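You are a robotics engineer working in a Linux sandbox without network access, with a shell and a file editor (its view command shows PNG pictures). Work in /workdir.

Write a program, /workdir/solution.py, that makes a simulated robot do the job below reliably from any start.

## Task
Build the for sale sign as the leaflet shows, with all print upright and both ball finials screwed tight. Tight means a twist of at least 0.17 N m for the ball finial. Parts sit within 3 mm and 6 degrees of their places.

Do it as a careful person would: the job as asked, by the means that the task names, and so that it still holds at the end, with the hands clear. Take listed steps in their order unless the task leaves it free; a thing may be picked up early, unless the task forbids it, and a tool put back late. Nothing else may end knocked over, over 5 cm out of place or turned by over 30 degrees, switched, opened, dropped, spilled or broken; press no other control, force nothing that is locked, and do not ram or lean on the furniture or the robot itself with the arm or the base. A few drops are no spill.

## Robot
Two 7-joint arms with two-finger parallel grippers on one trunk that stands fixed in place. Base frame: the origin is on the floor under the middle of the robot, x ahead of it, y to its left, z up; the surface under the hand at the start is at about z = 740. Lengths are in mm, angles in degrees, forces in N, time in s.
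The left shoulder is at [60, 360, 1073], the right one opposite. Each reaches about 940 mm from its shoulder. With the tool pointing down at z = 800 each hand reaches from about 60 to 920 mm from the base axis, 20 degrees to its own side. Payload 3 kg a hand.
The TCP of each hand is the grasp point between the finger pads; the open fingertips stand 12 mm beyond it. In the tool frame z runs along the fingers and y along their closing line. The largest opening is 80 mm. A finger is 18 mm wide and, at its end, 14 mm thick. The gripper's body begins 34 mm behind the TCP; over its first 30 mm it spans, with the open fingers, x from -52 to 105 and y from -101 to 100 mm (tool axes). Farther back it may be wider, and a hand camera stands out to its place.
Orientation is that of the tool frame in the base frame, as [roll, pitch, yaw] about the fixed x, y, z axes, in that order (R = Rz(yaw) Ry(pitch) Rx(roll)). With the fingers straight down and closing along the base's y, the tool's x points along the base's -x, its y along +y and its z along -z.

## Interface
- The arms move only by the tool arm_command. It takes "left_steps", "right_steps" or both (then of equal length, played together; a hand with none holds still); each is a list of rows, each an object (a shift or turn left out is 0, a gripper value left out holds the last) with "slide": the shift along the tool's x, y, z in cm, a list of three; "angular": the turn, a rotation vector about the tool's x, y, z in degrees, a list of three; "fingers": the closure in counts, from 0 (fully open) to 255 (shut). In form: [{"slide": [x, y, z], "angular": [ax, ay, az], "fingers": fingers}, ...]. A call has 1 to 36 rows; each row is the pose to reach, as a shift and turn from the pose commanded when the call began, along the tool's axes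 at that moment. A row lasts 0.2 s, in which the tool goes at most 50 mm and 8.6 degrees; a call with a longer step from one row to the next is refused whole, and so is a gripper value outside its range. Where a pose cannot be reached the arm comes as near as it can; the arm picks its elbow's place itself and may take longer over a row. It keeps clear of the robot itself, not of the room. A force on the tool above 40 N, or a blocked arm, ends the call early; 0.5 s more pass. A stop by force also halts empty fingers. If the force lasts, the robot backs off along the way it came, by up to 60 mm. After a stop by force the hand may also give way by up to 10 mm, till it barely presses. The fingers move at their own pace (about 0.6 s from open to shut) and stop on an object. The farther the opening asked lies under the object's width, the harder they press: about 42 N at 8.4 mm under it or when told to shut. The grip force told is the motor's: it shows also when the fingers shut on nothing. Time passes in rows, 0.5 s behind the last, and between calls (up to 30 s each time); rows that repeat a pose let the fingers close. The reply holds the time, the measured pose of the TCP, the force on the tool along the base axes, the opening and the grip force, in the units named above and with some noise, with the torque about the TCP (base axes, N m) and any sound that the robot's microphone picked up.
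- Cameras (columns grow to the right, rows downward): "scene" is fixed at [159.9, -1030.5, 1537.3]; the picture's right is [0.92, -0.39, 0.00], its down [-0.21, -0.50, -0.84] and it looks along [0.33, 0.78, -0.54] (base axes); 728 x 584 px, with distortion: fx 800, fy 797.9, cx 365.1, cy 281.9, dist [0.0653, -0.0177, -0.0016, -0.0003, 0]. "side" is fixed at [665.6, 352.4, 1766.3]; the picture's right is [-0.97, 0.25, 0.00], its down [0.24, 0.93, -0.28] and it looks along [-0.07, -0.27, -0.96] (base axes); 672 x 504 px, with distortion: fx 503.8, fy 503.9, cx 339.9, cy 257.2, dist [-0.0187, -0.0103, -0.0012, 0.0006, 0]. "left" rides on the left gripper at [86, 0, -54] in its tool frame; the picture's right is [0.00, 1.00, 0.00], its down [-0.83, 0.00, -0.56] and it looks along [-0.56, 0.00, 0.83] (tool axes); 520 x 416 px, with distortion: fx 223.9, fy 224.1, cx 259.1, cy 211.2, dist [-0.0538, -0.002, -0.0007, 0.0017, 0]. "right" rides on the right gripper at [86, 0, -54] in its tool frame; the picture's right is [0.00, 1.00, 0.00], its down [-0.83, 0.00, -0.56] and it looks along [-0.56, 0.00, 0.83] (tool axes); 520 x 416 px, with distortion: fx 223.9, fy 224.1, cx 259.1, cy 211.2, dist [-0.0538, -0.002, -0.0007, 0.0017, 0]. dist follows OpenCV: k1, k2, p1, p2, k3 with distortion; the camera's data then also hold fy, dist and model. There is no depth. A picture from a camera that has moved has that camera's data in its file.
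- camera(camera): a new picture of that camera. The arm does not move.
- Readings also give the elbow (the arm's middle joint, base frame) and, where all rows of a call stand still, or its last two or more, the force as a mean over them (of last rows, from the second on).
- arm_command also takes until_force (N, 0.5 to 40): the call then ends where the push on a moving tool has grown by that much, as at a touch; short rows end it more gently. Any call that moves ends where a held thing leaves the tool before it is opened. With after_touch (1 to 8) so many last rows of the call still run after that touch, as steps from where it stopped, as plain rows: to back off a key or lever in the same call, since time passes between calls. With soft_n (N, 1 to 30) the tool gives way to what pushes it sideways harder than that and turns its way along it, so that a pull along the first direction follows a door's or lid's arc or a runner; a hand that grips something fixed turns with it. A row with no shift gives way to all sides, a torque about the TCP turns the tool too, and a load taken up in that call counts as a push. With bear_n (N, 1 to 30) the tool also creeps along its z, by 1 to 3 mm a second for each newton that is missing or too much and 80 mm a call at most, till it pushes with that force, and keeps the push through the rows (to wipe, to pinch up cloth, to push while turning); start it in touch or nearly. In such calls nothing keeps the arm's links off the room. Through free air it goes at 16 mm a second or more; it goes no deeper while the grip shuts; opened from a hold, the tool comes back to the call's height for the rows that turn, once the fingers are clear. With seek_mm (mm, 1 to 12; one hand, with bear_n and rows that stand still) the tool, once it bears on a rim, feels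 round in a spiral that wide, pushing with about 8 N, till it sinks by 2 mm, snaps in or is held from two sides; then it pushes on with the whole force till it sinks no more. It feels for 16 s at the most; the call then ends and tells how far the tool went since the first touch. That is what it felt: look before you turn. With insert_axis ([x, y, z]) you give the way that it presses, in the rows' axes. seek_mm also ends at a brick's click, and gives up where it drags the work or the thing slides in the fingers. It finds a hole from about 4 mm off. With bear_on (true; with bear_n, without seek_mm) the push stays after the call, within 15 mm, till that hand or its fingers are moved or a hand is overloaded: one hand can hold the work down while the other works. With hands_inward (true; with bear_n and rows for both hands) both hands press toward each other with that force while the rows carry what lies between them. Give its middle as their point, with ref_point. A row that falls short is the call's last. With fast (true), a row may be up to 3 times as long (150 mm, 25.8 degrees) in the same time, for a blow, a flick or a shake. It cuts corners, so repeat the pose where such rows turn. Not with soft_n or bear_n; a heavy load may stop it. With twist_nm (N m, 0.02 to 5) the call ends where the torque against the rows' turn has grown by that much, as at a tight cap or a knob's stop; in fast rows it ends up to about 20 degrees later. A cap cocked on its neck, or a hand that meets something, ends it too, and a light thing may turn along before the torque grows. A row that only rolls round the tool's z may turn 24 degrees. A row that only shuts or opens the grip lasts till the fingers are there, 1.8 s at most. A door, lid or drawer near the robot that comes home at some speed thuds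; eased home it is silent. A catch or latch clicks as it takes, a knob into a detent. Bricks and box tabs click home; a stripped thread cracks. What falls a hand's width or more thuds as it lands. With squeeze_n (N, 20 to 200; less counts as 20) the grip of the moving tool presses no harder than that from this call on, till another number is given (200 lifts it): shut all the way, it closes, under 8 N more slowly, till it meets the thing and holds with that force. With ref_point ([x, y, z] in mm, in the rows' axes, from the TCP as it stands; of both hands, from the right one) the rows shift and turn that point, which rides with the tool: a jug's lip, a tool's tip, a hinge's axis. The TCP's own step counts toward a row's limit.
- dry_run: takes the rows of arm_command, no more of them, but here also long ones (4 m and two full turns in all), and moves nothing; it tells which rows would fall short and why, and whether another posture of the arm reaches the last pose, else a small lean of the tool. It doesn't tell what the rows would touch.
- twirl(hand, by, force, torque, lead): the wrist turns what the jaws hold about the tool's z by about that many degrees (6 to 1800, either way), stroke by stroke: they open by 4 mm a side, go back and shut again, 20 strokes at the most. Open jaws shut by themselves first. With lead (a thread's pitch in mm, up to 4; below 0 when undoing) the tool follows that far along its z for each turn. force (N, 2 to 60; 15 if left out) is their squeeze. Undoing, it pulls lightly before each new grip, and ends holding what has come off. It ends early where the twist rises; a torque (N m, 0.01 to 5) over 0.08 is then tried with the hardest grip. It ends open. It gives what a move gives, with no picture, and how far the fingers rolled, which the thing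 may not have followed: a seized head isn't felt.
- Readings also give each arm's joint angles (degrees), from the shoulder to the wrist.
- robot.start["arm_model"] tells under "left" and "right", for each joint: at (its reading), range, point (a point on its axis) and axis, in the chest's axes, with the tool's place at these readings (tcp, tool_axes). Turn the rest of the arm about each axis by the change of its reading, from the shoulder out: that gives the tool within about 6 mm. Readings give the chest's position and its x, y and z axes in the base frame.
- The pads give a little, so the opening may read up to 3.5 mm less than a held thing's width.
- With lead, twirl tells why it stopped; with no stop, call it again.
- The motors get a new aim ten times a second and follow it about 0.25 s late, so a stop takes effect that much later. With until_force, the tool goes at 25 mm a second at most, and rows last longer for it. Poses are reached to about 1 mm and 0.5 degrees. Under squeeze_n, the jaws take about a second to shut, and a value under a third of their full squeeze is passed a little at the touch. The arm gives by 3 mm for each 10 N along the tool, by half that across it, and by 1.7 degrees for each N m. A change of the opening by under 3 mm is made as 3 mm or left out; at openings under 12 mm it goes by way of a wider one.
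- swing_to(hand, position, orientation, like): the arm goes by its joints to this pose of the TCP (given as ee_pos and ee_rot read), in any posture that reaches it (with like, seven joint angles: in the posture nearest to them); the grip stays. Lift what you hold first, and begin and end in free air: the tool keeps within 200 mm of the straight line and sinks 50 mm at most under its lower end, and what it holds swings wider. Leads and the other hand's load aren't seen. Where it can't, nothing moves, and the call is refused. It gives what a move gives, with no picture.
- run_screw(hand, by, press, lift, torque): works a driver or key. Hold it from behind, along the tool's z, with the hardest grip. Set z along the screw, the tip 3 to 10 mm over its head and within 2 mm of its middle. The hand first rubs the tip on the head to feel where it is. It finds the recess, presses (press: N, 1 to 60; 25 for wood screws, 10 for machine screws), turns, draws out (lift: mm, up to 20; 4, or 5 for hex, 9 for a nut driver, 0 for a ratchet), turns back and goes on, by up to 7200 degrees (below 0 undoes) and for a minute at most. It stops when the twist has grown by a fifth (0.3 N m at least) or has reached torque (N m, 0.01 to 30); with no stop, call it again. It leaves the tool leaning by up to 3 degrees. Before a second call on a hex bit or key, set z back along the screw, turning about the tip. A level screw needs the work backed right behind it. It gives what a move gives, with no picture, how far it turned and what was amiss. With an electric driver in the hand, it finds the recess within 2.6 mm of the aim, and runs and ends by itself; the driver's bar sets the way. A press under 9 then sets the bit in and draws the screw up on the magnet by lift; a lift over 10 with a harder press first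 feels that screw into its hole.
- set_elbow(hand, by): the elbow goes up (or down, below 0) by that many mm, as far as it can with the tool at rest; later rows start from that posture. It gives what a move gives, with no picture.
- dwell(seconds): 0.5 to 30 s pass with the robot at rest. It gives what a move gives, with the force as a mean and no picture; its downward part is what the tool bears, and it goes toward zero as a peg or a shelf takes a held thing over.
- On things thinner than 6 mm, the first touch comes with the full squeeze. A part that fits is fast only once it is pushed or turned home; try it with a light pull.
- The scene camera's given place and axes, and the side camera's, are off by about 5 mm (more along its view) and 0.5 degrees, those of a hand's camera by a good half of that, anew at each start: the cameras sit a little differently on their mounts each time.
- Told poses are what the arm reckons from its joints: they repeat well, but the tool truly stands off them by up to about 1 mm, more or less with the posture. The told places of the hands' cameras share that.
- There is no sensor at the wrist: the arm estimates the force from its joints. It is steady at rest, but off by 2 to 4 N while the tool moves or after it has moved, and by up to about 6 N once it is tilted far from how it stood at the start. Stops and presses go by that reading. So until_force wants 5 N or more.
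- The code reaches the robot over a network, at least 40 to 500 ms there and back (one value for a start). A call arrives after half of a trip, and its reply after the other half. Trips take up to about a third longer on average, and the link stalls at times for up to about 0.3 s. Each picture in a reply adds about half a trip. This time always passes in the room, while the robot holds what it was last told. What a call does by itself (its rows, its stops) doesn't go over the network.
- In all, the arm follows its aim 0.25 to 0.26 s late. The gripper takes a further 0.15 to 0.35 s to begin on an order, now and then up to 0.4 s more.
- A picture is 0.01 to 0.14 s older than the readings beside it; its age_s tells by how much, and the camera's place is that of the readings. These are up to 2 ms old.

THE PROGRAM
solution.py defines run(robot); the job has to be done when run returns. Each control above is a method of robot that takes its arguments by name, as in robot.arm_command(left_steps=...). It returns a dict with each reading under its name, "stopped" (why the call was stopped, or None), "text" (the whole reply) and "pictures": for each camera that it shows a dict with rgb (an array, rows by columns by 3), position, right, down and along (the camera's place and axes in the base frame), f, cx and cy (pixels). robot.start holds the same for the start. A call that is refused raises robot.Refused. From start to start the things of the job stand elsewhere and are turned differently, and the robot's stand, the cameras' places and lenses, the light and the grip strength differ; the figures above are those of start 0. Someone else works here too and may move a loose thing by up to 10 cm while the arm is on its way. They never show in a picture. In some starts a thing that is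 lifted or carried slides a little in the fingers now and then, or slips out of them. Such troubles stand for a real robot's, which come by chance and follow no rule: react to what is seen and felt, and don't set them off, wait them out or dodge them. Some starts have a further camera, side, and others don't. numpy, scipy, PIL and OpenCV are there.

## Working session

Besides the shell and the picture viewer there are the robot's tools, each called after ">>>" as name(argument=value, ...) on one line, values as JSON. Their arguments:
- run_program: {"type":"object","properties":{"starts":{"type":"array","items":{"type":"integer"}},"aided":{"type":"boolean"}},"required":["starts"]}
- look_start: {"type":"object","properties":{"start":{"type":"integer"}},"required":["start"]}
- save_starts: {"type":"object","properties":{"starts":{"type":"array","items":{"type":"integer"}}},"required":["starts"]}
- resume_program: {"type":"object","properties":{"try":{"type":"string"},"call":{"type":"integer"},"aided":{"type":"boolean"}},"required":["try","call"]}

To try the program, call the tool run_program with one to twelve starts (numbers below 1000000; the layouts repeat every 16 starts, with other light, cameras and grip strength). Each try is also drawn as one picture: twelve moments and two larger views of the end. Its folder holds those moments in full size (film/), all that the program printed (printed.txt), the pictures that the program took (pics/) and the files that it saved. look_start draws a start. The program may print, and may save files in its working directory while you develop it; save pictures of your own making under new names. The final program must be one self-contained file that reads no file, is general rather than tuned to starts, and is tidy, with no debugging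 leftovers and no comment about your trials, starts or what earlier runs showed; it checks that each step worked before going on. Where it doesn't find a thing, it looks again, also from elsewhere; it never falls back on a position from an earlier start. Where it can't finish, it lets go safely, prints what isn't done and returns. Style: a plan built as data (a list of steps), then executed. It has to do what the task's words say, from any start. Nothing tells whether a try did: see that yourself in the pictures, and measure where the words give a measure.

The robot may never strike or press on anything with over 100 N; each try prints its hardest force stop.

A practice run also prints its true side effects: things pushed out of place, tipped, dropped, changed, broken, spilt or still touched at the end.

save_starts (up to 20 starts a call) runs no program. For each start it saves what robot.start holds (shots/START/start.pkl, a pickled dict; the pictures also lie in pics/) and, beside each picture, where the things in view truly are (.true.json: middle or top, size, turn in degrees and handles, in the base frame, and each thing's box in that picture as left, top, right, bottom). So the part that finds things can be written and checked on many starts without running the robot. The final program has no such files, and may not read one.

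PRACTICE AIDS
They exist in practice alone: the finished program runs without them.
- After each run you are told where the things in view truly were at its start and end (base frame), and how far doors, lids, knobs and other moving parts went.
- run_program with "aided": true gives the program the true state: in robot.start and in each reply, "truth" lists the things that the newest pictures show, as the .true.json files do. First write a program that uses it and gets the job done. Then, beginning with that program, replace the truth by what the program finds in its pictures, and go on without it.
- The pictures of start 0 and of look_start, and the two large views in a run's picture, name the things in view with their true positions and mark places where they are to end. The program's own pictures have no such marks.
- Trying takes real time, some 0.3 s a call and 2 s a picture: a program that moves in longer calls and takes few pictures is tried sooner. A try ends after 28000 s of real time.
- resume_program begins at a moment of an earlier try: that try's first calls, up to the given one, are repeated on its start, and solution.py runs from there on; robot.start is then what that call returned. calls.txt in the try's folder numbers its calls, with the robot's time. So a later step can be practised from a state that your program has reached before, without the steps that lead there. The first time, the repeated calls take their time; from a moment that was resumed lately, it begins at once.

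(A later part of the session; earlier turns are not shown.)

View /workdir/runs/002_start1/pics/000_scene.png

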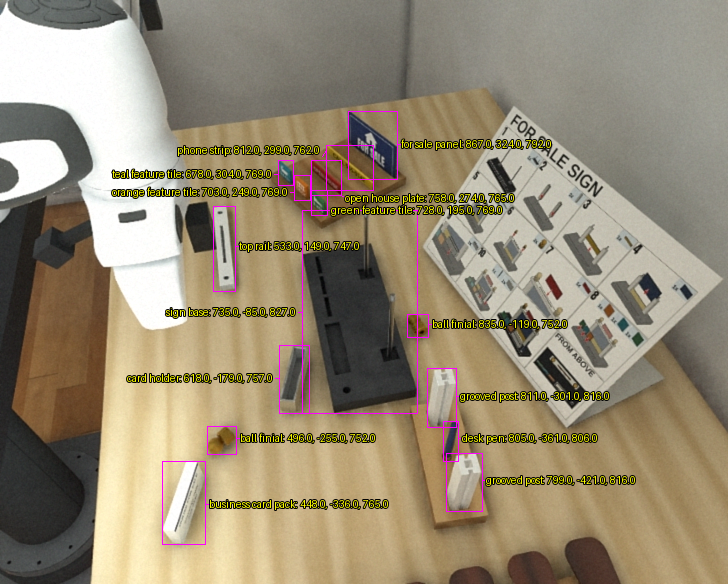

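View /workdir/runs/002_start1/pics/000_side.png

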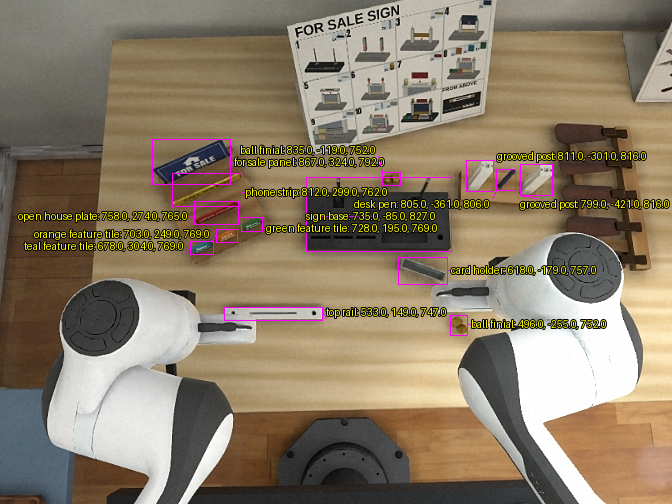

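```bash
cd /workdir; mkdir -p dev tmp; cat > dev/sheet.py <<'E'
import pickle, cv2, numpy as np, json, glob
ims=[]
for s in range(16):
    d=pickle.load(open(f'shots/{s}/start.pkl','rb'))
    print(s, list(d['pictures']), d['left_ee_pos'], d['right_ee_pos'], d['chest position'], [ (k,v['rgb'].shape[:2],v['f']) for k,v in d['pictures'].items()], d['pictures']['scene']['position'], d['pictures'].get('side',{}).get('position'))
    im=d['pictures']['scene']['rgb'][:,:,::-1].copy()
    im=cv2.resize(im,(728,584))
    cv2.putText(im,str(s),(10,40),0,1.2,(0,0,255),3)
    ims.append(im)
for k in range(4):
    a=ims[4*k:4*k+4]
    cv2.imwrite(f'tmp/scene{k}.png',np.vstack([np.hstack(a[:2]),np.hstack(a[2:])]))
E
python3 dev/sheet.py
python3 - <<'E'
import json,glob
for s in range(16):
    T={}
    for f in glob.glob(f'/workdir/shots/{s}/pics/*.true.json'):
        for t in json.load(open(f))['things']:
            T[(t['name'],tuple(t['centre']))]=t
    print('---',s)
    for k in sorted(T):
        t=T[k]; print('  ',t['name'],t['centre'],t['size'],t['yaw'],t['tilt'],t['foot_top_z'], {a:b for a,b in t.items() if a not in('name','centre','size','yaw','tilt','foot_top_z','box')} or '')
E
```

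```text
0 ['scene', 'right', 'left', 'side'] [502.7, 345.8, 1003.5] [606.2, -115.4, 1063.2] [-0.1, -0.0, 1073.2] [('scene', (584, 728), 800.0), ('right', (416, 520), 223.9), ('left', (416, 520), 223.9), ('side', (504, 672), 503.8)] [  159.9 -1030.5  1537.3] [ 665.6  352.4 1766.3]
1 ['scene', 'right', 'left', 'side'] [474.4, 221.1, 1092.7] [512.5, -226.2, 1082.3] [0.1, -0.0, 1072.9] [('scene', (584, 728), 582.1), ('right', (416, 520), 223.9), ('left', (416, 520), 223.9), ('side', (504, 672), 486.6)] [ 615.5 -679.2 1557.2] [ 439.2    7.  1818.4]
2 ['scene', 'right', 'left', 'side'] [589.0, 182.1, 1028.0] [464.9, -227.2, 1030.2] [0.0, -0.1, 1073.0] [('scene', (584, 728), 598.2), ('right', (416, 520), 223.9), ('left', (416, 520), 223.9), ('side', (504, 672), 669.8)] [ 987.9  173.7 1633.8] [ 181.  -338.1 2087.5]
3 ['scene', 'right', 'left', 'side'] [474.4, 260.8, 1009.4] [641.0, -175.6, 1069.7] [-0.0, -0.0, 1073.1] [('scene', (584, 728), 800.0), ('right', (416, 520), 223.9), ('left', (416, 520), 223.9), ('side', (504, 672), 569.5)] [ 562.7  974.4 1706.9] [ 419.6  242.  1782.7]
4 ['scene', 'right', 'left', 'side'] [583.3, 247.8, 999.8] [543.5, -161.1, 1016.8] [-0.1, -0.0, 1073.0] [('scene', (584, 728), 626.0), ('right', (416, 520), 223.9), ('left', (416, 520), 223.9), ('side', (504, 672), 502.2)] [ 657.5  493.8 1657.8] [ 520.5  -64.  1838.9]
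5 ['scene', 'right', 'left', 'side'] [572.7, 170.3, 1010.5] [604.5, -349.2, 1067.6] [-0.0, -0.0, 1073.1] [('scene', (584, 728), 800.0), ('right', (416, 520), 223.9), ('left', (416, 520), 223.9), ('side', (504, 672), 494.1)] [1097.  -992.2 1681.6] [ 455.9   32.2 1828.5]
6 ['scene', 'right', 'left', 'side'] [509.8, 313.4, 1037.3] [578.9, -161.0, 1093.0] [-0.1, -0.0, 1073.1] [('scene', (584, 728), 683.7), ('right', (416, 520), 223.9), ('left', (416, 520), 223.9), ('side', (504, 672), 522.8)] [ 424.1  764.9 1482.8] [ 839.9   74.7 1816.8]
7 ['scene', 'right', 'left', 'side'] [628.8, 232.5, 1028.9] [509.2, -213.4, 1051.0] [-0.0, -0.0, 1073.1] [('scene', (584, 728), 564.1), ('right', (416, 520), 223.9), ('left', (416, 520), 223.9), ('side', (504, 672), 557.3)] [  15.8 -615.6 1445.6] [ 394.3 -233.7 1823.9]
8 ['scene', 'right', 'left', 'side'] [533.6, 314.2, 1091.0] [406.4, -597.4, 1021.5] [-0.1, -0.0, 1073.1] [('scene', (584, 728), 783.9), ('right', (416, 520), 223.9), ('left', (416, 520), 223.9), ('side', (504, 672), 669.8)] [ 448.7 -786.8 1638.5] [ 219.1 -351.5 2213.7]
9 ['scene', 'right', 'left', 'side'] [522.3, 109.8, 983.5] [334.6, -677.6, 997.8] [0.1, -0.0, 1073.0] [('scene', (584, 728), 527.4), ('right', (416, 520), 223.9), ('left', (416, 520), 223.9), ('side', (504, 672), 561.0)] [ 985.2 -796.9 1476.6] [ 263.8 -377.9 1835.4]
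10 ['scene', 'right', 'left', 'side'] [622.0, 295.0, 1054.2] [590.0, -287.9, 1021.6] [-0.1, -0.0, 1072.9] [('scene', (584, 728), 633.6), ('right', (416, 520), 223.9), ('left', (416, 520), 223.9), ('side', (504, 672), 402.9)] [1103.6  196.3 1637.8] [ 521.1   27.3 1822.7]
11 ['scene', 'right', 'left', 'side'] [637.5, 184.6, 994.1] [566.0, -390.1, 1019.7] [0.1, -0.1, 1073.1] [('scene', (584, 728), 800.0), ('right', (416, 520), 223.9), ('left', (416, 520), 223.9), ('side', (504, 672), 462.9)] [  331.5 -1114.3  1670.7] [ 191.7  -58.7 1770.4]
12 ['scene', 'right', 'left', 'side'] [494.0, 268.7, 1000.3] [524.8, -225.0, 1031.2] [0.1, -0.2, 1072.9] [('scene', (584, 728), 635.7), ('right', (416, 520), 223.9), ('left', (416, 520), 223.9), ('side', (504, 672), 669.8)] [ 945.6  319.1 1637.4] [ 270.1 -398.8 2104. ]
13 ['scene', 'right', 'left', 'side'] [556.5, 244.8, 1005.1] [591.6, -302.7, 1043.8] [-0.2, -0.1, 1073.1] [('scene', (584, 728), 800.0), ('right', (416, 520), 223.9), ('left', (416, 520), 223.9), ('side', (504, 672), 457.9)] [  330.1 -1140.7  1604.3] [ 261.9   38.  1781.7]
14 ['scene', 'right', 'left', 'side'] [570.9, 180.0, 1024.5] [349.2, -664.3, 1003.0] [0.0, -0.1, 1073.0] [('scene', (584, 728), 759.6), ('right', (416, 520), 223.9), ('left', (416, 520), 223.9), ('side', (504, 672), 590.7)] [  552.8 -1033.6  1405. ] [ 303.8 -306.  1875.6]
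15 ['scene', 'right', 'left', 'side'] [593.9, 220.2, 1056.2] [493.7, -282.8, 1035.0] [-0.1, -0.1, 1073.2] [('scene', (584, 728), 800.0), ('right', (416, 520), 223.9), ('left', (416, 520), 223.9), ('side', (504, 672), 595.9)] [  361.9 -1430.3  1928. ] [ 470.3 -162.6 1828.1]
--- 0
   ball finial [499.0, -233.0, 752.0] [24.0, 24.0, 39.0] 46.0 92 [739.0, 765.0] 
   ball finial [765.0, -173.0, 752.0] [24.0, 24.0, 39.0] 178.0 92 [739.0, 765.0] 
   business card pack [642.0, -411.0, 765.0] [89.0, 15.0, 51.0] -8.0 0 [740.0, 791.0] 
   card holder [777.0, -77.0, 757.0] [99.0, 24.0, 34.0] 16.0 0 [740.0, 774.0] 
   desk pen [772.0, -288.0, 806.0] [11.0, 11.0, 120.0] -94.0 0 [746.0, 866.0] 
   for sale panel [778.0, 333.0, 792.0] [160.0, 4.0, 92.0] -91.0 0 [746.0, 838.0] 
   green feature tile [597.0, 276.0, 769.0] [42.0, 6.0, 46.0] -91.0 0 [746.0, 792.0] 
   grooved post [768.0, -348.0, 816.0] [24.0, 24.0, 133.0] -94.0 0 [750.0, 883.0] 
   grooved post [776.0, -229.0, 816.0] [24.0, 24.0, 133.0] -94.0 0 [750.0, 883.0] 
   open house plate [658.0, 335.0, 765.0] [100.0, 4.0, 38.0] -91.0 0 [746.0, 784.0] 
   orange feature tile [598.0, 336.0, 769.0] [42.0, 6.0, 46.0] -91.0 0 [746.0, 792.0] 
   phone strip [718.0, 334.0, 762.0] [160.0, 4.0, 32.0] -91.0 0 [746.0, 778.0] 
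   sign base [638.0, -2.0, 827.0] [320.0, 130.0, 174.0] -90.0 0 [740.0, 914.0] 
   slotted panel holder [688.0, 335.0, 750.0] [185.0, 220.0, 20.0] -91.0 0 [740.0, 760.0] 
   teal feature tile [599.0, 396.0, 769.0] [42.0, 6.0, 46.0] -91.0 0 [746.0, 792.0] 
   top rail [509.0, 93.0, 747.0] [212.0, 26.0, 14.0] -81.0 0 [740.0, 754.0] 
--- 1
   ball finial [496.0, -255.0, 752.0] [24.0, 24.0, 39.0] -146.0 92 [739.0, 765.0] 
   ball finial [835.0, -119.0, 752.0] [24.0, 24.0, 39.0] 100.0 92 [739.0, 765.0] 
   business card pack [448.0, -336.0, 765.0] [89.0, 15.0, 51.0] 69.0 0 [740.0, 791.0] 
   card holder [618.0, -179.0, 757.0] [99.0, 24.0, 34.0] -111.0 0 [740.0, 774.0] 
   desk pen [805.0, -361.0, 806.0] [11.0, 11.0, 120.0] -95.0 0 [746.0, 866.0] 
   for sale panel [867.0, 324.0, 792.0] [160.0, 4.0, 92.0] -66.0 0 [746.0, 838.0] 
   green feature tile [728.0, 195.0, 769.0] [42.0, 6.0, 46.0] -66.0 0 [746.0, 792.0] 
   grooved post [799.0, -421.0, 816.0] [24.0, 24.0, 133.0] -95.0 0 [750.0, 883.0] 
   grooved post [811.0, -301.0, 816.0] [24.0, 24.0, 133.0] -95.0 0 [750.0, 883.0] 
   open house plate [758.0, 274.0, 765.0] [100.0, 4.0, 38.0] -66.0 0 [746.0, 784.0] 
   orange feature tile [703.0, 249.0, 769.0] [42.0, 6.0, 46.0] -66.0 0 [746.0, 792.0] 
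   phone strip [812.0, 299.0, 762.0] [160.0, 4.0, 32.0] -66.0 0 [746.0, 778.0] 
   sign base [735.0, -85.0, 827.0] [320.0, 130.0, 174.0] -91.0 0 [740.0, 914.0] 
   teal feature tile [678.0, 304.0, 769.0] [42.0, 6.0, 46.0] -66.0 0 [746.0, 792.0] 
   top rail [533.0, 149.0, 747.0] [212.0, 26.0, 14.0] 89.0 0 [740.0, 754.0] 
--- 2
   ball finial [351.0, -347.0, 752.0] [24.0, 24.0, 39.0] -130.0 92 [739.0, 765.0] 
   ball finial [567.0, -443.0, 752.0] [24.0, 24.0, 39.0] -134.0 92 [739.0, 765.0] 
   business card pack [752.0, 6.0, 765.0] [89.0, 15.0, 51.0] -132.0 0 [740.0, 791.0] 
   card holder [453.0, -296.0, 757.0] [99.0, 24.0, 34.0] 108.0 0 [740.0, 774.0] 
   desk pen [746.0, -350.0, 806.0] [11.0, 11.0, 120.0] -82.0 0 [746.0, 866.0] 
   for sale panel [767.0, 201.0, 792.0] [160.0, 4.0, 92.0] -97.0 0 [746.0, 838.0] 
   green feature tile [581.0, 164.0, 769.0] [42.0, 6.0, 46.0] -97.0 0 [746.0, 792.0] 
   grooved post [737.0, -290.0, 816.0] [24.0, 24.0, 133.0] -82.0 0 [750.0, 883.0] 
   grooved post [754.0, -409.0, 816.0] [24.0, 24.0, 133.0] -82.0 0 [750.0, 883.0] 
   open house plate [648.0, 216.0, 765.0] [100.0, 4.0, 38.0] -97.0 0 [746.0, 784.0] 
   orange feature tile [589.0, 223.0, 769.0] [42.0, 6.0, 46.0] -97.0 0 [746.0, 792.0] 
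   phone strip [708.0, 208.0, 762.0] [160.0, 4.0, 32.0] -97.0 0 [746.0, 778.0] 
   sign base [622.0, -79.0, 827.0] [320.0, 130.0, 174.0] -91.0 0 [740.0, 914.0] 
   slotted panel holder [678.0, 212.0, 750.0] [185.0, 220.0, 20.0] -97.0 0 [740.0, 760.0] 
   teal feature tile [596.0, 283.0, 769.0] [42.0, 6.0, 46.0] -97.0 0 [746.0, 792.0] 
   top rail [450.0, -85.0, 747.0] [212.0, 26.0, 14.0] -94.0 0 [740.0, 754.0] 
--- 3
   ball finial [609.0, -375.0, 752.0] [24.0, 24.0, 39.0] 114.0 92 [739.0, 765.0] 
   ball finial [706.0, -257.0, 752.0] [24.0, 24.0, 39.0] -55.0 92 [739.0, 765.0] 
   business card pack [696.0, -12.0, 765.0] [89.0, 15.0, 51.0] 108.0 0 [740.0, 791.0] 
   card holder [541.0, -323.0, 757.0] [99.0, 24.0, 34.0] 68.0 0 [740.0, 774.0] 
   desk pen [811.0, -318.0, 806.0] [11.0, 11.0, 120.0] -113.0 0 [746.0, 866.0] 
   for sale panel [775.0, 263.0, 792.0] [160.0, 4.0, 92.0] -104.0 0 [746.0, 838.0] 
   green feature tile [586.0, 250.0, 769.0] [42.0, 6.0, 46.0] -104.0 0 [746.0, 792.0] 
   grooved post [788.0, -374.0, 816.0] [24.0, 24.0, 133.0] -113.0 0 [750.0, 883.0] 
   grooved post [834.0, -263.0, 816.0] [24.0, 24.0, 133.0] -113.0 0 [750.0, 883.0] 
   open house plate [659.0, 293.0, 765.0] [100.0, 4.0, 38.0] -104.0 0 [746.0, 784.0] 
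   orange feature tile [601.0, 308.0, 769.0] [42.0, 6.0, 46.0] -104.0 0 [746.0, 792.0] 
   phone strip [717.0, 278.0, 762.0] [160.0, 4.0, 32.0] -104.0 0 [746.0, 778.0] 
   sign base [513.0, -30.0, 827.0] [320.0, 130.0, 174.0] 118.0 0 [740.0, 914.0] 
   slotted panel holder [688.0, 286.0, 750.0] [185.0, 220.0, 20.0] -104.0 0 [740.0, 760.0] 
   teal feature tile [616.0, 366.0, 769.0] [42.0, 6.0, 46.0] -104.0 0 [746.0, 792.0] 
   top rail [775.0, -52.0, 747.0] [212.0, 26.0, 14.0] 89.0 0 [740.0, 754.0] 
--- 4
   ball finial [652.0, -249.0, 752.0] [24.0, 24.0, 39.0] 37.0 92 [739.0, 765.0] 
   ball finial [848.0, -424.0, 752.0] [24.0, 24.0, 39.0] -137.0 92 [739.0, 765.0] 
   business card pack [574.0, -461.0, 765.0] [89.0, 15.0, 51.0] 82.0 0 [740.0, 791.0] 
   card holder [870.0, 32.0, 757.0] [99.0, 24.0, 34.0] -118.0 0 [740.0, 774.0] 
   desk pen [784.0, -238.0, 806.0] [11.0, 11.0, 120.0] -78.0 0 [746.0, 866.0] 
   for sale panel [826.0, 288.0, 792.0] [160.0, 4.0, 92.0] -88.0 0 [746.0, 838.0] 
   green feature tile [649.0, 222.0, 769.0] [42.0, 6.0, 46.0] -88.0 0 [746.0, 792.0] 
   grooved post [771.0, -180.0, 816.0] [24.0, 24.0, 133.0] -78.0 0 [750.0, 883.0] 
   grooved post [797.0, -297.0, 816.0] [24.0, 24.0, 133.0] -78.0 0 [750.0, 883.0] 
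   open house plate [707.0, 284.0, 765.0] [100.0, 4.0, 38.0] -88.0 0 [746.0, 784.0] 
   orange feature tile [647.0, 282.0, 769.0] [42.0, 6.0, 46.0] -88.0 0 [746.0, 792.0] 
   phone strip [766.0, 286.0, 762.0] [160.0, 4.0, 32.0] -88.0 0 [746.0, 778.0] 
   sign base [578.0, -13.0, 827.0] [320.0, 130.0, 174.0] -171.0 0 [740.0, 914.0] 
   slotted panel holder [736.0, 285.0, 750.0] [185.0, 220.0, 20.0] -88.0 0 [740.0, 760.0] 
   teal feature tile [644.0, 342.0, 769.0] [42.0, 6.0, 46.0] -88.0 0 [746.0, 792.0] 
   top rail [560.0, -241.0, 747.0] [212.0, 26.0, 14.0] -76.0 0 [740.0, 754.0] 
--- 5
   ball finial [656.0, -454.0, 752.0] [24.0, 24.0, 39.0] -109.0 92 [739.0, 765.0] 
   ball finial [756.0, -322.0, 752.0] [24.0, 24.0, 39.0] -91.0 92 [739.0, 765.0] 
   business card pack [636.0, -378.0, 765.0] [89.0, 15.0, 51.0] 159.0 0 [740.0, 791.0] 
   card holder [506.0, -288.0, 757.0] [99.0, 24.0, 34.0] -117.0 0 [740.0, 774.0] 
   desk pen [889.0, -388.0, 806.0] [11.0, 11.0, 120.0] -83.0 0 [746.0, 866.0] 
   for sale panel [829.0, 225.0, 792.0] [160.0, 4.0, 92.0] -80.0 0 [746.0, 838.0] 
   green feature tile [663.0, 133.0, 769.0] [42.0, 6.0, 46.0] -80.0 0 [746.0, 792.0] 
   grooved post [881.0, -328.0, 816.0] [24.0, 24.0, 133.0] -83.0 0 [750.0, 883.0] 
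   grooved post [896.0, -448.0, 816.0] [24.0, 24.0, 133.0] -83.0 0 [750.0, 883.0] 
   open house plate [711.0, 203.0, 765.0] [100.0, 4.0, 38.0] -80.0 0 [746.0, 784.0] 
   orange feature tile [652.0, 192.0, 769.0] [42.0, 6.0, 46.0] -80.0 0 [746.0, 792.0] 
   phone strip [770.0, 214.0, 762.0] [160.0, 4.0, 32.0] -80.0 0 [746.0, 778.0] 
   sign base [800.0, -96.0, 827.0] [320.0, 130.0, 174.0] 68.0 0 [740.0, 914.0] 
   slotted panel holder [741.0, 208.0, 750.0] [185.0, 220.0, 20.0] -80.0 0 [740.0, 760.0] 
   teal feature tile [642.0, 251.0, 769.0] [42.0, 6.0, 46.0] -80.0 0 [746.0, 792.0] 
   top rail [520.0, -91.0, 747.0] [212.0, 26.0, 14.0] 27.0 0 [740.0, 754.0] 
--- 6
   ball finial [490.0, -109.0, 752.0] [24.0, 24.0, 39.0] 50.0 92 [739.0, 765.0] 
   ball finial [779.0, -338.0, 752.0] [24.0, 24.0, 39.0] -112.0 92 [739.0, 765.0] 
   business card pack [707.0, -311.0, 765.0] [89.0, 15.0, 51.0] 105.0 0 [740.0, 791.0] 
   card holder [529.0, -175.0, 757.0] [99.0, 24.0, 34.0] -8.0 0 [740.0, 774.0] 
   desk pen [851.0, -238.0, 806.0] [11.0, 11.0, 120.0] -91.0 0 [746.0, 866.0] 
   for sale panel [712.0, 360.0, 792.0] [160.0, 4.0, 92.0] -89.0 0 [746.0, 838.0] 
   green feature tile [533.0, 296.0, 769.0] [42.0, 6.0, 46.0] -89.0 0 [746.0, 792.0] 
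   grooved post [850.0, -298.0, 816.0] [24.0, 24.0, 133.0] -91.0 0 [750.0, 883.0] 
   grooved post [852.0, -179.0, 816.0] [24.0, 24.0, 133.0] -91.0 0 [750.0, 883.0] 
   open house plate [592.0, 357.0, 765.0] [100.0, 4.0, 38.0] -89.0 0 [746.0, 784.0] 
   orange feature tile [532.0, 356.0, 769.0] [42.0, 6.0, 46.0] -89.0 0 [746.0, 792.0] 
   phone strip [652.0, 358.0, 762.0] [160.0, 4.0, 32.0] -89.0 0 [746.0, 778.0] 
   sign base [748.0, 37.0, 827.0] [320.0, 130.0, 174.0] 65.0 0 [740.0, 914.0] 
   slotted panel holder [622.0, 358.0, 750.0] [185.0, 220.0, 20.0] -89.0 0 [740.0, 760.0] 
   teal feature tile [531.0, 416.0, 769.0] [42.0, 6.0, 46.0] -89.0 0 [746.0, 792.0] 
   top rail [499.0, 139.0, 747.0] [212.0, 26.0, 14.0] -125.0 0 [740.0, 754.0] 
--- 7
   ball finial [580.0, -453.0, 752.0] [24.0, 24.0, 39.0] -99.0 92 [739.0, 765.0] 
   ball finial [944.0, -315.0, 752.0] [24.0, 24.0, 39.0] 48.0 92 [739.0, 765.0] 
   business card pack [483.0, -386.0, 765.0] [89.0, 15.0, 51.0] 27.0 0 [740.0, 791.0] 
   card holder [482.0, -162.0, 757.0] [99.0, 24.0, 34.0] 26.0 0 [740.0, 774.0] 
   desk pen [766.0, -451.0, 806.0] [11.0, 11.0, 120.0] -93.0 0 [746.0, 866.0] 
   for sale panel [815.0, 239.0, 792.0] [160.0, 4.0, 92.0] -85.0 0 [746.0, 838.0] 
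   green feature tile [641.0, 164.0, 769.0] [42.0, 6.0, 46.0] -85.0 0 [746.0, 792.0] 
   grooved post [762.0, -510.0, 816.0] [24.0, 24.0, 133.0] -93.0 0 [750.0, 883.0] 
   grooved post [769.0, -391.0, 816.0] [24.0, 24.0, 133.0] -93.0 0 [750.0, 883.0] 
   open house plate [696.0, 229.0, 765.0] [100.0, 4.0, 38.0] -85.0 0 [746.0, 784.0] 
   orange feature tile [636.0, 224.0, 769.0] [42.0, 6.0, 46.0] -85.0 0 [746.0, 792.0] 
   phone strip [756.0, 234.0, 762.0] [160.0, 4.0, 32.0] -85.0 0 [746.0, 778.0] 
   sign base [654.0, -118.0, 827.0] [320.0, 130.0, 174.0] -89.0 0 [740.0, 914.0] 
   slotted panel holder [726.0, 231.0, 750.0] [185.0, 220.0, 20.0] -85.0 0 [740.0, 760.0] 
   teal feature tile [631.0, 283.0, 769.0] [42.0, 6.0, 46.0] -85.0 0 [746.0, 792.0] 
   top rail [462.0, 65.0, 747.0] [212.0, 26.0, 14.0] -88.0 0 [740.0, 754.0] 
--- 8
   ball finial [615.0, -170.0, 752.0] [24.0, 24.0, 39.0] 64.0 92 [739.0, 765.0] 
   ball finial [692.0, -306.0, 752.0] [24.0, 24.0, 39.0] 15.0 92 [739.0, 765.0] 
   business card pack [913.0, -308.0, 765.0] [89.0, 15.0, 51.0] 66.0 0 [740.0, 791.0] 
   card holder [603.0, -271.0, 757.0] [99.0, 24.0, 34.0] 145.0 0 [740.0, 774.0] 
   desk pen [815.0, -261.0, 806.0] [11.0, 11.0, 120.0] -88.0 0 [746.0, 866.0] 
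   fan blade [580.0, -488.0, 766.0] [171.0, 56.0, 30.0] 90.0 0 [750.0, 781.0] 
   for sale panel [780.0, 391.0, 792.0] [160.0, 4.0, 92.0] -87.0 0 [746.0, 838.0] 
   green feature tile [603.0, 323.0, 769.0] [42.0, 6.0, 46.0] -87.0 0 [746.0, 792.0] 
   grooved post [813.0, -201.0, 816.0] [24.0, 24.0, 133.0] -88.0 0 [750.0, 883.0] 
   grooved post [817.0, -321.0, 816.0] [24.0, 24.0, 133.0] -88.0 0 [750.0, 883.0] 
   open house plate [661.0, 385.0, 765.0] [100.0, 4.0, 38.0] -87.0 0 [746.0, 784.0] 
   orange feature tile [601.0, 383.0, 769.0] [42.0, 6.0, 46.0] -87.0 0 [746.0, 792.0] 
   phone strip [720.0, 388.0, 762.0] [160.0, 4.0, 32.0] -87.0 0 [746.0, 778.0] 
   sign base [716.0, 53.0, 827.0] [320.0, 130.0, 174.0] -106.0 0 [740.0, 914.0] 
   teal feature tile [598.0, 443.0, 769.0] [42.0, 6.0, 46.0] -87.0 0 [746.0, 792.0] 
   top rail [558.0, 0.0, 747.0] [212.0, 26.0, 14.0] -85.0 0 [740.0, 754.0] 
--- 9
   ball finial [503.0, -435.0, 752.0] [24.0, 24.0, 39.0] 7.0 92 [739.0, 765.0] 
   ball finial [788.0, -296.0, 752.0] [24.0, 24.0, 39.0] 176.0 92 [739.0, 765.0] 
   business card pack [726.0, -150.0, 765.0] [89.0, 15.0, 51.0] 90.0 0 [740.0, 791.0] 
   card holder [673.0, -443.0, 757.0] [99.0, 24.0, 34.0] -143.0 0 [740.0, 774.0] 
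   desk pen [796.0, -426.0, 806.0] [11.0, 11.0, 120.0] -97.0 0 [746.0, 866.0] 
   for sale panel [673.0, 187.0, 792.0] [160.0, 4.0, 92.0] -93.0 0 [746.0, 838.0] 
   green feature tile [490.0, 138.0, 769.0] [42.0, 6.0, 46.0] -93.0 0 [746.0, 792.0] 
   grooved post [789.0, -486.0, 816.0] [24.0, 24.0, 133.0] -97.0 0 [750.0, 883.0] 
   grooved post [804.0, -367.0, 816.0] [24.0, 24.0, 133.0] -97.0 0 [750.0, 883.0] 
   open house plate [553.0, 194.0, 765.0] [100.0, 4.0, 38.0] -93.0 0 [746.0, 784.0] 
   orange feature tile [494.0, 198.0, 769.0] [42.0, 6.0, 46.0] -93.0 0 [746.0, 792.0] 
   phone strip [613.0, 190.0, 762.0] [160.0, 4.0, 32.0] -93.0 0 [746.0, 778.0] 
   sign base [616.0, -87.0, 827.0] [320.0, 130.0, 174.0] -91.0 0 [740.0, 914.0] 
   slotted panel holder [583.0, 192.0, 750.0] [185.0, 220.0, 20.0] -93.0 0 [740.0, 760.0] 
   teal feature tile [497.0, 258.0, 769.0] [42.0, 6.0, 46.0] -93.0 0 [746.0, 792.0] 
   top rail [405.0, -172.0, 747.0] [212.0, 26.0, 14.0] 79.0 0 [740.0, 754.0] 
--- 10
   ball finial [837.0, -225.0, 752.0] [24.0, 24.0, 39.0] 151.0 92 [739.0, 765.0] 
   ball finial [898.0, -95.0, 752.0] [24.0, 24.0, 39.0] -40.0 92 [739.0, 765.0] 
   business card pack [762.0, -374.0, 765.0] [89.0, 15.0, 51.0] 112.0 0 [740.0, 791.0] 
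   card holder [653.0, -337.0, 757.0] [99.0, 24.0, 34.0] 157.0 0 [740.0, 774.0] 
   desk pen [852.0, -398.0, 806.0] [11.0, 11.0, 120.0] -84.0 0 [746.0, 866.0] 
   for sale panel [861.0, 201.0, 792.0] [160.0, 4.0, 92.0] -93.0 0 [746.0, 838.0] 
   green feature tile [678.0, 150.0, 769.0] [42.0, 6.0, 46.0] -93.0 0 [746.0, 792.0] 
   grooved post [845.0, -339.0, 816.0] [24.0, 24.0, 133.0] -84.0 0 [750.0, 883.0] 
   grooved post [859.0, -458.0, 816.0] [24.0, 24.0, 133.0] -84.0 0 [750.0, 883.0] 
   open house plate [741.0, 207.0, 765.0] [100.0, 4.0, 38.0] -93.0 0 [746.0, 784.0] 
   orange feature tile [682.0, 210.0, 769.0] [42.0, 6.0, 46.0] -93.0 0 [746.0, 792.0] 
   phone strip [801.0, 204.0, 762.0] [160.0, 4.0, 32.0] -93.0 0 [746.0, 778.0] 
   sign base [713.0, -117.0, 827.0] [320.0, 130.0, 174.0] -90.0 0 [740.0, 914.0] 
   slotted panel holder [771.0, 205.0, 750.0] [185.0, 220.0, 20.0] -93.0 0 [740.0, 760.0] 
   teal feature tile [685.0, 270.0, 769.0] [42.0, 6.0, 46.0] -93.0 0 [746.0, 792.0] 
   top rail [532.0, 74.0, 747.0] [212.0, 26.0, 14.0] 126.0 0 [740.0, 754.0] 
--- 11
   ball finial [441.0, -166.0, 752.0] [24.0, 24.0, 39.0] 52.0 92 [739.0, 765.0] 
   ball finial [460.0, -285.0, 752.0] [24.0, 24.0, 39.0] -134.0 92 [739.0, 765.0] 
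   business card pack [726.0, -162.0, 765.0] [89.0, 15.0, 51.0] -122.0 0 [740.0, 791.0] 
   card holder [582.0, -471.0, 757.0] [99.0, 24.0, 34.0] -72.0 0 [740.0, 774.0] 
   desk pen [762.0, -378.0, 806.0] [11.0, 11.0, 120.0] -81.0 0 [746.0, 866.0] 
   for sale panel [620.0, 175.0, 792.0] [160.0, 4.0, 92.0] -101.0 0 [746.0, 838.0] 
   green feature tile [432.0, 150.0, 769.0] [42.0, 6.0, 46.0] -101.0 0 [746.0, 792.0] 
   grooved post [753.0, -319.0, 816.0] [24.0, 24.0, 133.0] -81.0 0 [750.0, 883.0] 
   grooved post [771.0, -437.0, 816.0] [24.0, 24.0, 133.0] -81.0 0 [750.0, 883.0] 
   open house plate [502.0, 198.0, 765.0] [100.0, 4.0, 38.0] -101.0 0 [746.0, 784.0] 
   orange feature tile [444.0, 209.0, 769.0] [42.0, 6.0, 46.0] -101.0 0 [746.0, 792.0] 
   phone strip [561.0, 186.0, 762.0] [160.0, 4.0, 32.0] -101.0 0 [746.0, 778.0] 
   sign base [597.0, -120.0, 827.0] [320.0, 130.0, 174.0] -87.0 0 [740.0, 914.0] 
   slotted panel holder [532.0, 192.0, 750.0] [185.0, 220.0, 20.0] -101.0 0 [740.0, 760.0] 
   teal feature tile [455.0, 268.0, 769.0] [42.0, 6.0, 46.0] -101.0 0 [746.0, 792.0] 
   top rail [408.0, -373.0, 747.0] [212.0, 26.0, 14.0] 3.0 0 [740.0, 754.0] 
--- 12
   ball finial [460.0, 115.0, 752.0] [24.0, 24.0, 39.0] -161.0 92 [739.0, 765.0] 
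   ball finial [549.0, -269.0, 752.0] [24.0, 24.0, 39.0] -76.0 92 [739.0, 765.0] 
   business card pack [568.0, -370.0, 765.0] [89.0, 15.0, 51.0] 175.0 0 [740.0, 791.0] 
   card holder [755.0, -171.0, 757.0] [99.0, 24.0, 34.0] -5.0 0 [740.0, 774.0] 
   desk pen [794.0, -323.0, 806.0] [11.0, 11.0, 120.0] -93.0 0 [746.0, 866.0] 
   for sale panel [710.0, 216.0, 792.0] [160.0, 4.0, 92.0] -96.0 0 [746.0, 838.0] 
   green feature tile [525.0, 175.0, 769.0] [42.0, 6.0, 46.0] -96.0 0 [746.0, 792.0] 
   grooved post [791.0, -383.0, 816.0] [24.0, 24.0, 133.0] -93.0 0 [750.0, 883.0] 
   grooved post [797.0, -264.0, 816.0] [24.0, 24.0, 133.0] -93.0 0 [750.0, 883.0] 
   open house plate [591.0, 228.0, 765.0] [100.0, 4.0, 38.0] -96.0 0 [746.0, 784.0] 
   orange feature tile [531.0, 234.0, 769.0] [42.0, 6.0, 46.0] -96.0 0 [746.0, 792.0] 
   phone strip [650.0, 222.0, 762.0] [160.0, 4.0, 32.0] -96.0 0 [746.0, 778.0] 
   sign base [669.0, -6.0, 827.0] [320.0, 130.0, 174.0] -165.0 0 [740.0, 914.0] 
   slotted panel holder [620.0, 225.0, 750.0] [185.0, 220.0, 20.0] -96.0 0 [740.0, 760.0] 
   teal feature tile [537.0, 294.0, 769.0] [42.0, 6.0, 46.0] -96.0 0 [746.0, 792.0] 
   top rail [417.0, -120.0, 747.0] [212.0, 26.0, 14.0] 109.0 0 [740.0, 754.0] 
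--- 13
   ball finial [572.0, -269.0, 752.0] [24.0, 24.0, 39.0] -63.0 92 [739.0, 765.0] 
   ball finial [635.0, -231.0, 752.0] [24.0, 24.0, 39.0] -36.0 92 [739.0, 765.0] 
   business card pack [418.0, -240.0, 765.0] [89.0, 15.0, 51.0] 146.0 0 [740.0, 791.0] 
   card holder [430.0, -336.0, 757.0] [99.0, 24.0, 34.0] -63.0 0 [740.0, 774.0] 
   desk pen [782.0, -372.0, 806.0] [11.0, 11.0, 120.0] -90.0 0 [746.0, 866.0] 
   for sale panel [604.0, 99.0, 792.0] [160.0, 4.0, 92.0] -106.0 0 [746.0, 838.0] 
   green feature tile [415.0, 90.0, 769.0] [42.0, 6.0, 46.0] -106.0 0 [746.0, 792.0] 
   grooved post [782.0, -432.0, 816.0] [24.0, 24.0, 133.0] -90.0 0 [750.0, 883.0] 
   grooved post [783.0, -312.0, 816.0] [24.0, 24.0, 133.0] -90.0 0 [750.0, 883.0] 
   open house plate [489.0, 132.0, 765.0] [100.0, 4.0, 38.0] -106.0 0 [746.0, 784.0] 
   orange feature tile [431.0, 148.0, 769.0] [42.0, 6.0, 46.0] -106.0 0 [746.0, 792.0] 
   phone strip [546.0, 115.0, 762.0] [160.0, 4.0, 32.0] -106.0 0 [746.0, 778.0] 
   sign base [753.0, -53.0, 827.0] [320.0, 130.0, 174.0] 92.0 0 [740.0, 914.0] 
   slotted panel holder [517.0, 123.0, 750.0] [185.0, 220.0, 20.0] -106.0 0 [740.0, 760.0] 
   teal feature tile [447.0, 205.0, 769.0] [42.0, 6.0, 46.0] -106.0 0 [746.0, 792.0] 
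   top rail [560.0, -117.0, 747.0] [212.0, 26.0, 14.0] 33.0 0 [740.0, 754.0] 
--- 14
   ball finial [485.0, -320.0, 752.0] [24.0, 24.0, 39.0] -142.0 92 [739.0, 765.0] 
   ball finial [876.0, -354.0, 752.0] [24.0, 24.0, 39.0] -20.0 92 [739.0, 765.0] 
   business card pack [451.0, -404.0, 765.0] [89.0, 15.0, 51.0] 174.0 0 [740.0, 791.0] 
   card holder [574.0, -357.0, 757.0] [99.0, 24.0, 34.0] -90.0 0 [740.0, 774.0] 
   desk pen [770.0, -390.0, 806.0] [11.0, 11.0, 120.0] -90.0 0 [746.0, 866.0] 
   for sale panel [726.0, 182.0, 792.0] [160.0, 4.0, 92.0] -117.0 0 [746.0, 838.0] 
   green feature tile [538.0, 210.0, 769.0] [42.0, 6.0, 46.0] -117.0 0 [746.0, 792.0] 
   grooved post [770.0, -450.0, 816.0] [24.0, 24.0, 133.0] -90.0 0 [750.0, 883.0] 
   grooved post [770.0, -330.0, 816.0] [24.0, 24.0, 133.0] -90.0 0 [750.0, 883.0] 
   open house plate [619.0, 237.0, 765.0] [100.0, 4.0, 38.0] -117.0 0 [746.0, 784.0] 
   orange feature tile [565.0, 264.0, 769.0] [42.0, 6.0, 46.0] -117.0 0 [746.0, 792.0] 
   phone strip [672.0, 209.0, 762.0] [160.0, 4.0, 32.0] -117.0 0 [746.0, 778.0] 
   sign base [685.0, -123.0, 827.0] [320.0, 130.0, 174.0] -93.0 0 [740.0, 914.0] 
   slotted panel holder [646.0, 223.0, 750.0] [185.0, 220.0, 20.0] -117.0 0 [740.0, 760.0] 
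   teal feature tile [593.0, 317.0, 769.0] [42.0, 6.0, 46.0] -117.0 0 [746.0, 792.0] 
   top rail [460.0, -95.0, 747.0] [212.0, 26.0, 14.0] 150.0 0 [740.0, 754.0] 
--- 15
   ball finial [580.0, -112.0, 752.0] [24.0, 24.0, 39.0] -40.0 92 [739.0, 765.0] 
   ball finial [612.0, -425.0, 752.0] [24.0, 24.0, 39.0] -5.0 92 [739.0, 765.0] 
   business card pack [487.0, -278.0, 765.0] [89.0, 15.0, 51.0] 10.0 0 [740.0, 791.0] 
   card holder [693.0, -466.0, 757.0] [99.0, 24.0, 34.0] 107.0 0 [740.0, 774.0] 
   desk pen [809.0, -378.0, 806.0] [11.0, 11.0, 120.0] -92.0 0 [746.0, 866.0] 
   for sale panel [862.0, 179.0, 792.0] [160.0, 4.0, 92.0] -92.0 0 [746.0, 838.0] 
   green feature tile [680.0, 125.0, 769.0] [42.0, 6.0, 46.0] -92.0 0 [746.0, 792.0] 
   grooved post [807.0, -438.0, 816.0] [24.0, 24.0, 133.0] -92.0 0 [750.0, 883.0] 
   grooved post [811.0, -318.0, 816.0] [24.0, 24.0, 133.0] -92.0 0 [750.0, 883.0] 
   open house plate [742.0, 183.0, 765.0] [100.0, 4.0, 38.0] -92.0 0 [746.0, 784.0] 
   orange feature tile [682.0, 185.0, 769.0] [42.0, 6.0, 46.0] -92.0 0 [746.0, 792.0] 
   phone strip [802.0, 181.0, 762.0] [160.0, 4.0, 32.0] -92.0 0 [746.0, 778.0] 
   sign base [696.0, -101.0, 827.0] [320.0, 130.0, 174.0] -87.0 0 [740.0, 914.0] 
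   slotted panel holder [772.0, 182.0, 750.0] [185.0, 220.0, 20.0] -92.0 0 [740.0, 760.0] 
   teal feature tile [684.0, 245.0, 769.0] [42.0, 6.0, 46.0] -92.0 0 [746.0, 792.0] 
   top rail [528.0, 31.0, 747.0] [212.0, 26.0, 14.0] 89.0 0 [740.0, 754.0] 
```

View /workdir/tmp/scene0.png

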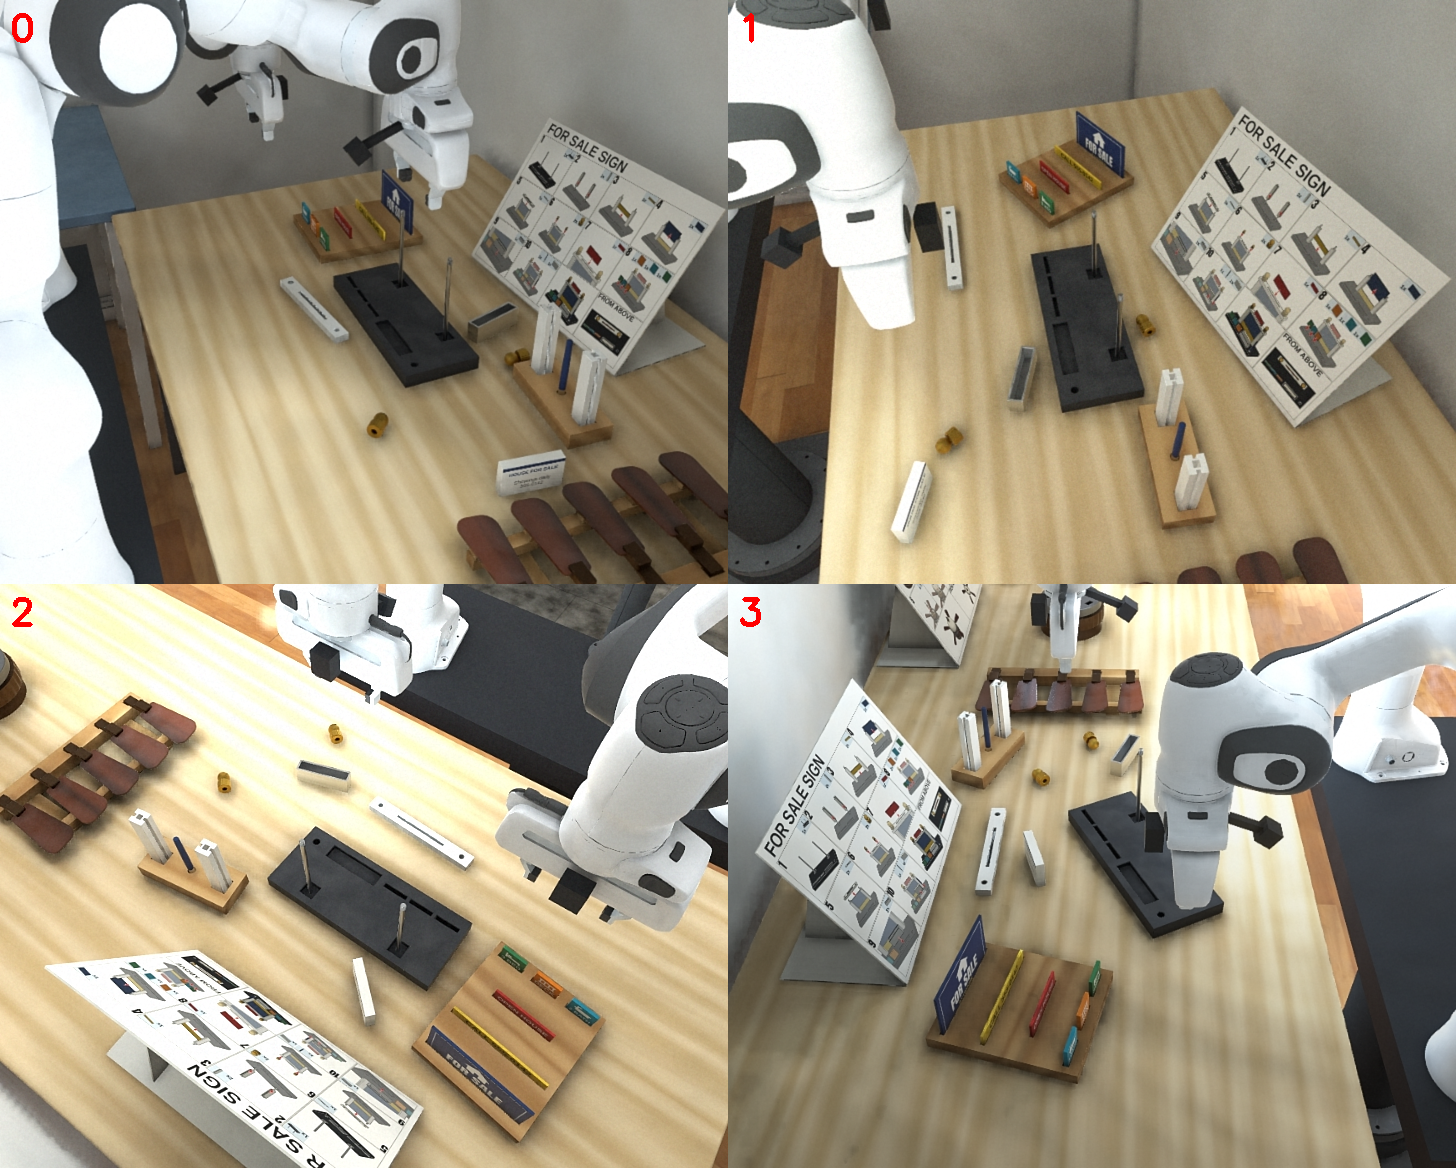

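View /workdir/tmp/scene1.png

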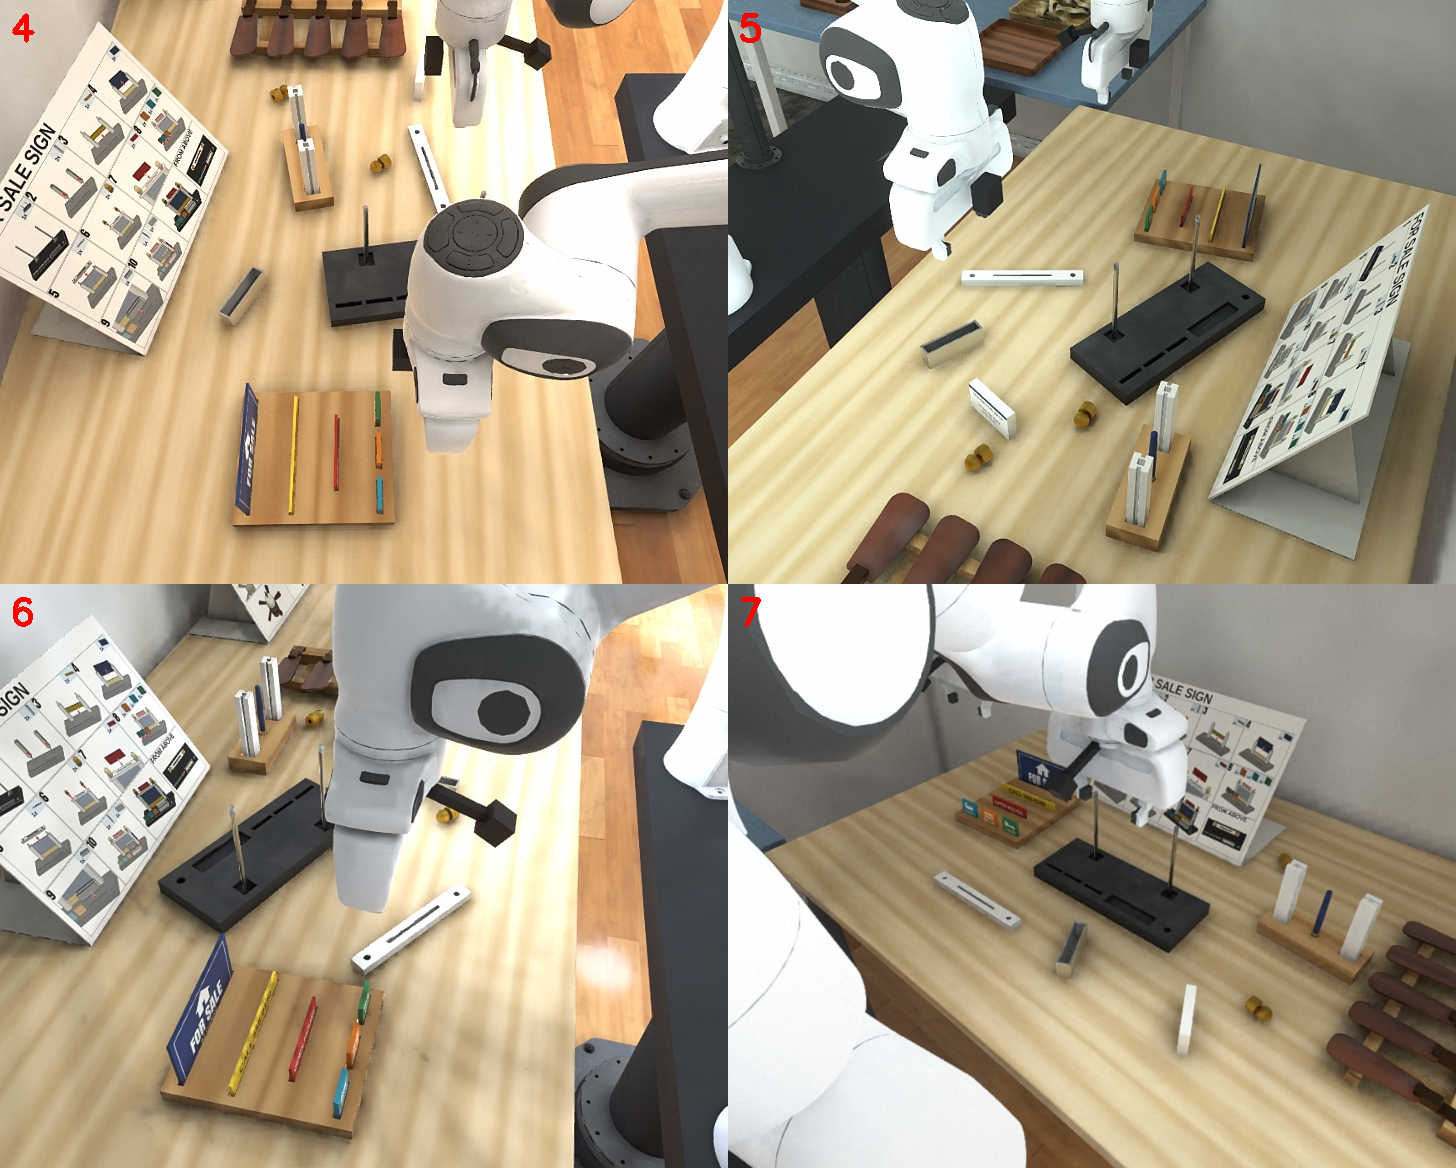

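```bash
cd /workdir; cat > dev/geo.py <<'E'
import numpy as np, cv2, pickle, json, glob
def KD(c):
    return np.array([[c['f'],0,c['cx']],[0,c.get('fy',c['f']),c['cy']],[0,0,1.]]), np.array(c.get('dist',[0]*5),float)
def camR(c): return np.array([c['right'],c['down'],c['along']],float)
def ray(c,uv):
    K,D=KD(c); p=cv2.undistortPoints(np.array(uv,float).reshape(-1,1,2),K,D).reshape(-1,2)
    d=np.c_[p,np.ones(len(p))]@camR(c); return d/np.linalg.norm(d,axis=1,keepdims=True)
def onz(c,uv,z):
    d=ray(c,uv); o=np.array(c['position'],float); return o+d*((z-o[2])/d[:,2])[:,None]
def proj(c,P):
    K,D=KD(c); q=(np.array(P,float).reshape(-1,3)-c['position'])@camR(c).T
    return cv2.projectPoints(q,np.zeros(3),np.zeros(3),K,D)[0].reshape(-1,2)
def tri(cs,uvs):
    A=np.zeros((3,3));b=np.zeros(3)
    for c,uv in zip(cs,uvs):
        d=ray(c,uv)[0];M=np.eye(3)-np.outer(d,d);A+=M;b+=M@np.array(c['position'],float)
    return np.linalg.solve(A,b)
def load(png):
    c=json.load(open(png[:-4]+'.json')); c['rgb']=cv2.imread(png)[:,:,::-1].copy()
    for k in('position','right','down','along'): c[k]=np.array(c[k],float)
    return c
E
python3 - <<'E'
import sys; sys.path.insert(0,'dev')
from geo import *
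s=pickle.load(open('shots/0/start.pkl','rb'))['pictures']
sc,sd=s['scene'],s['side']
print(onz(sc,[(620,375),(471,260)],740))
print(tri([sc,sd],[(550,119),(86,336)]),tri([sc,sd],[(726,207),(45,105)]))
print(onz(sd,[(222,330),(174,156)],740))
E
```

```text
[[ 907.66966153 -284.04792113  740.        ]
 [ 867.16162066  112.89376015  740.        ]]
[1030.25855899  153.79214888  983.20417987] [1046.28848609 -269.01112695  995.12650439]
[[ 862.19731197  154.3227506   740.        ]
 [ 892.27087262 -259.00874191  740.        ]]
```

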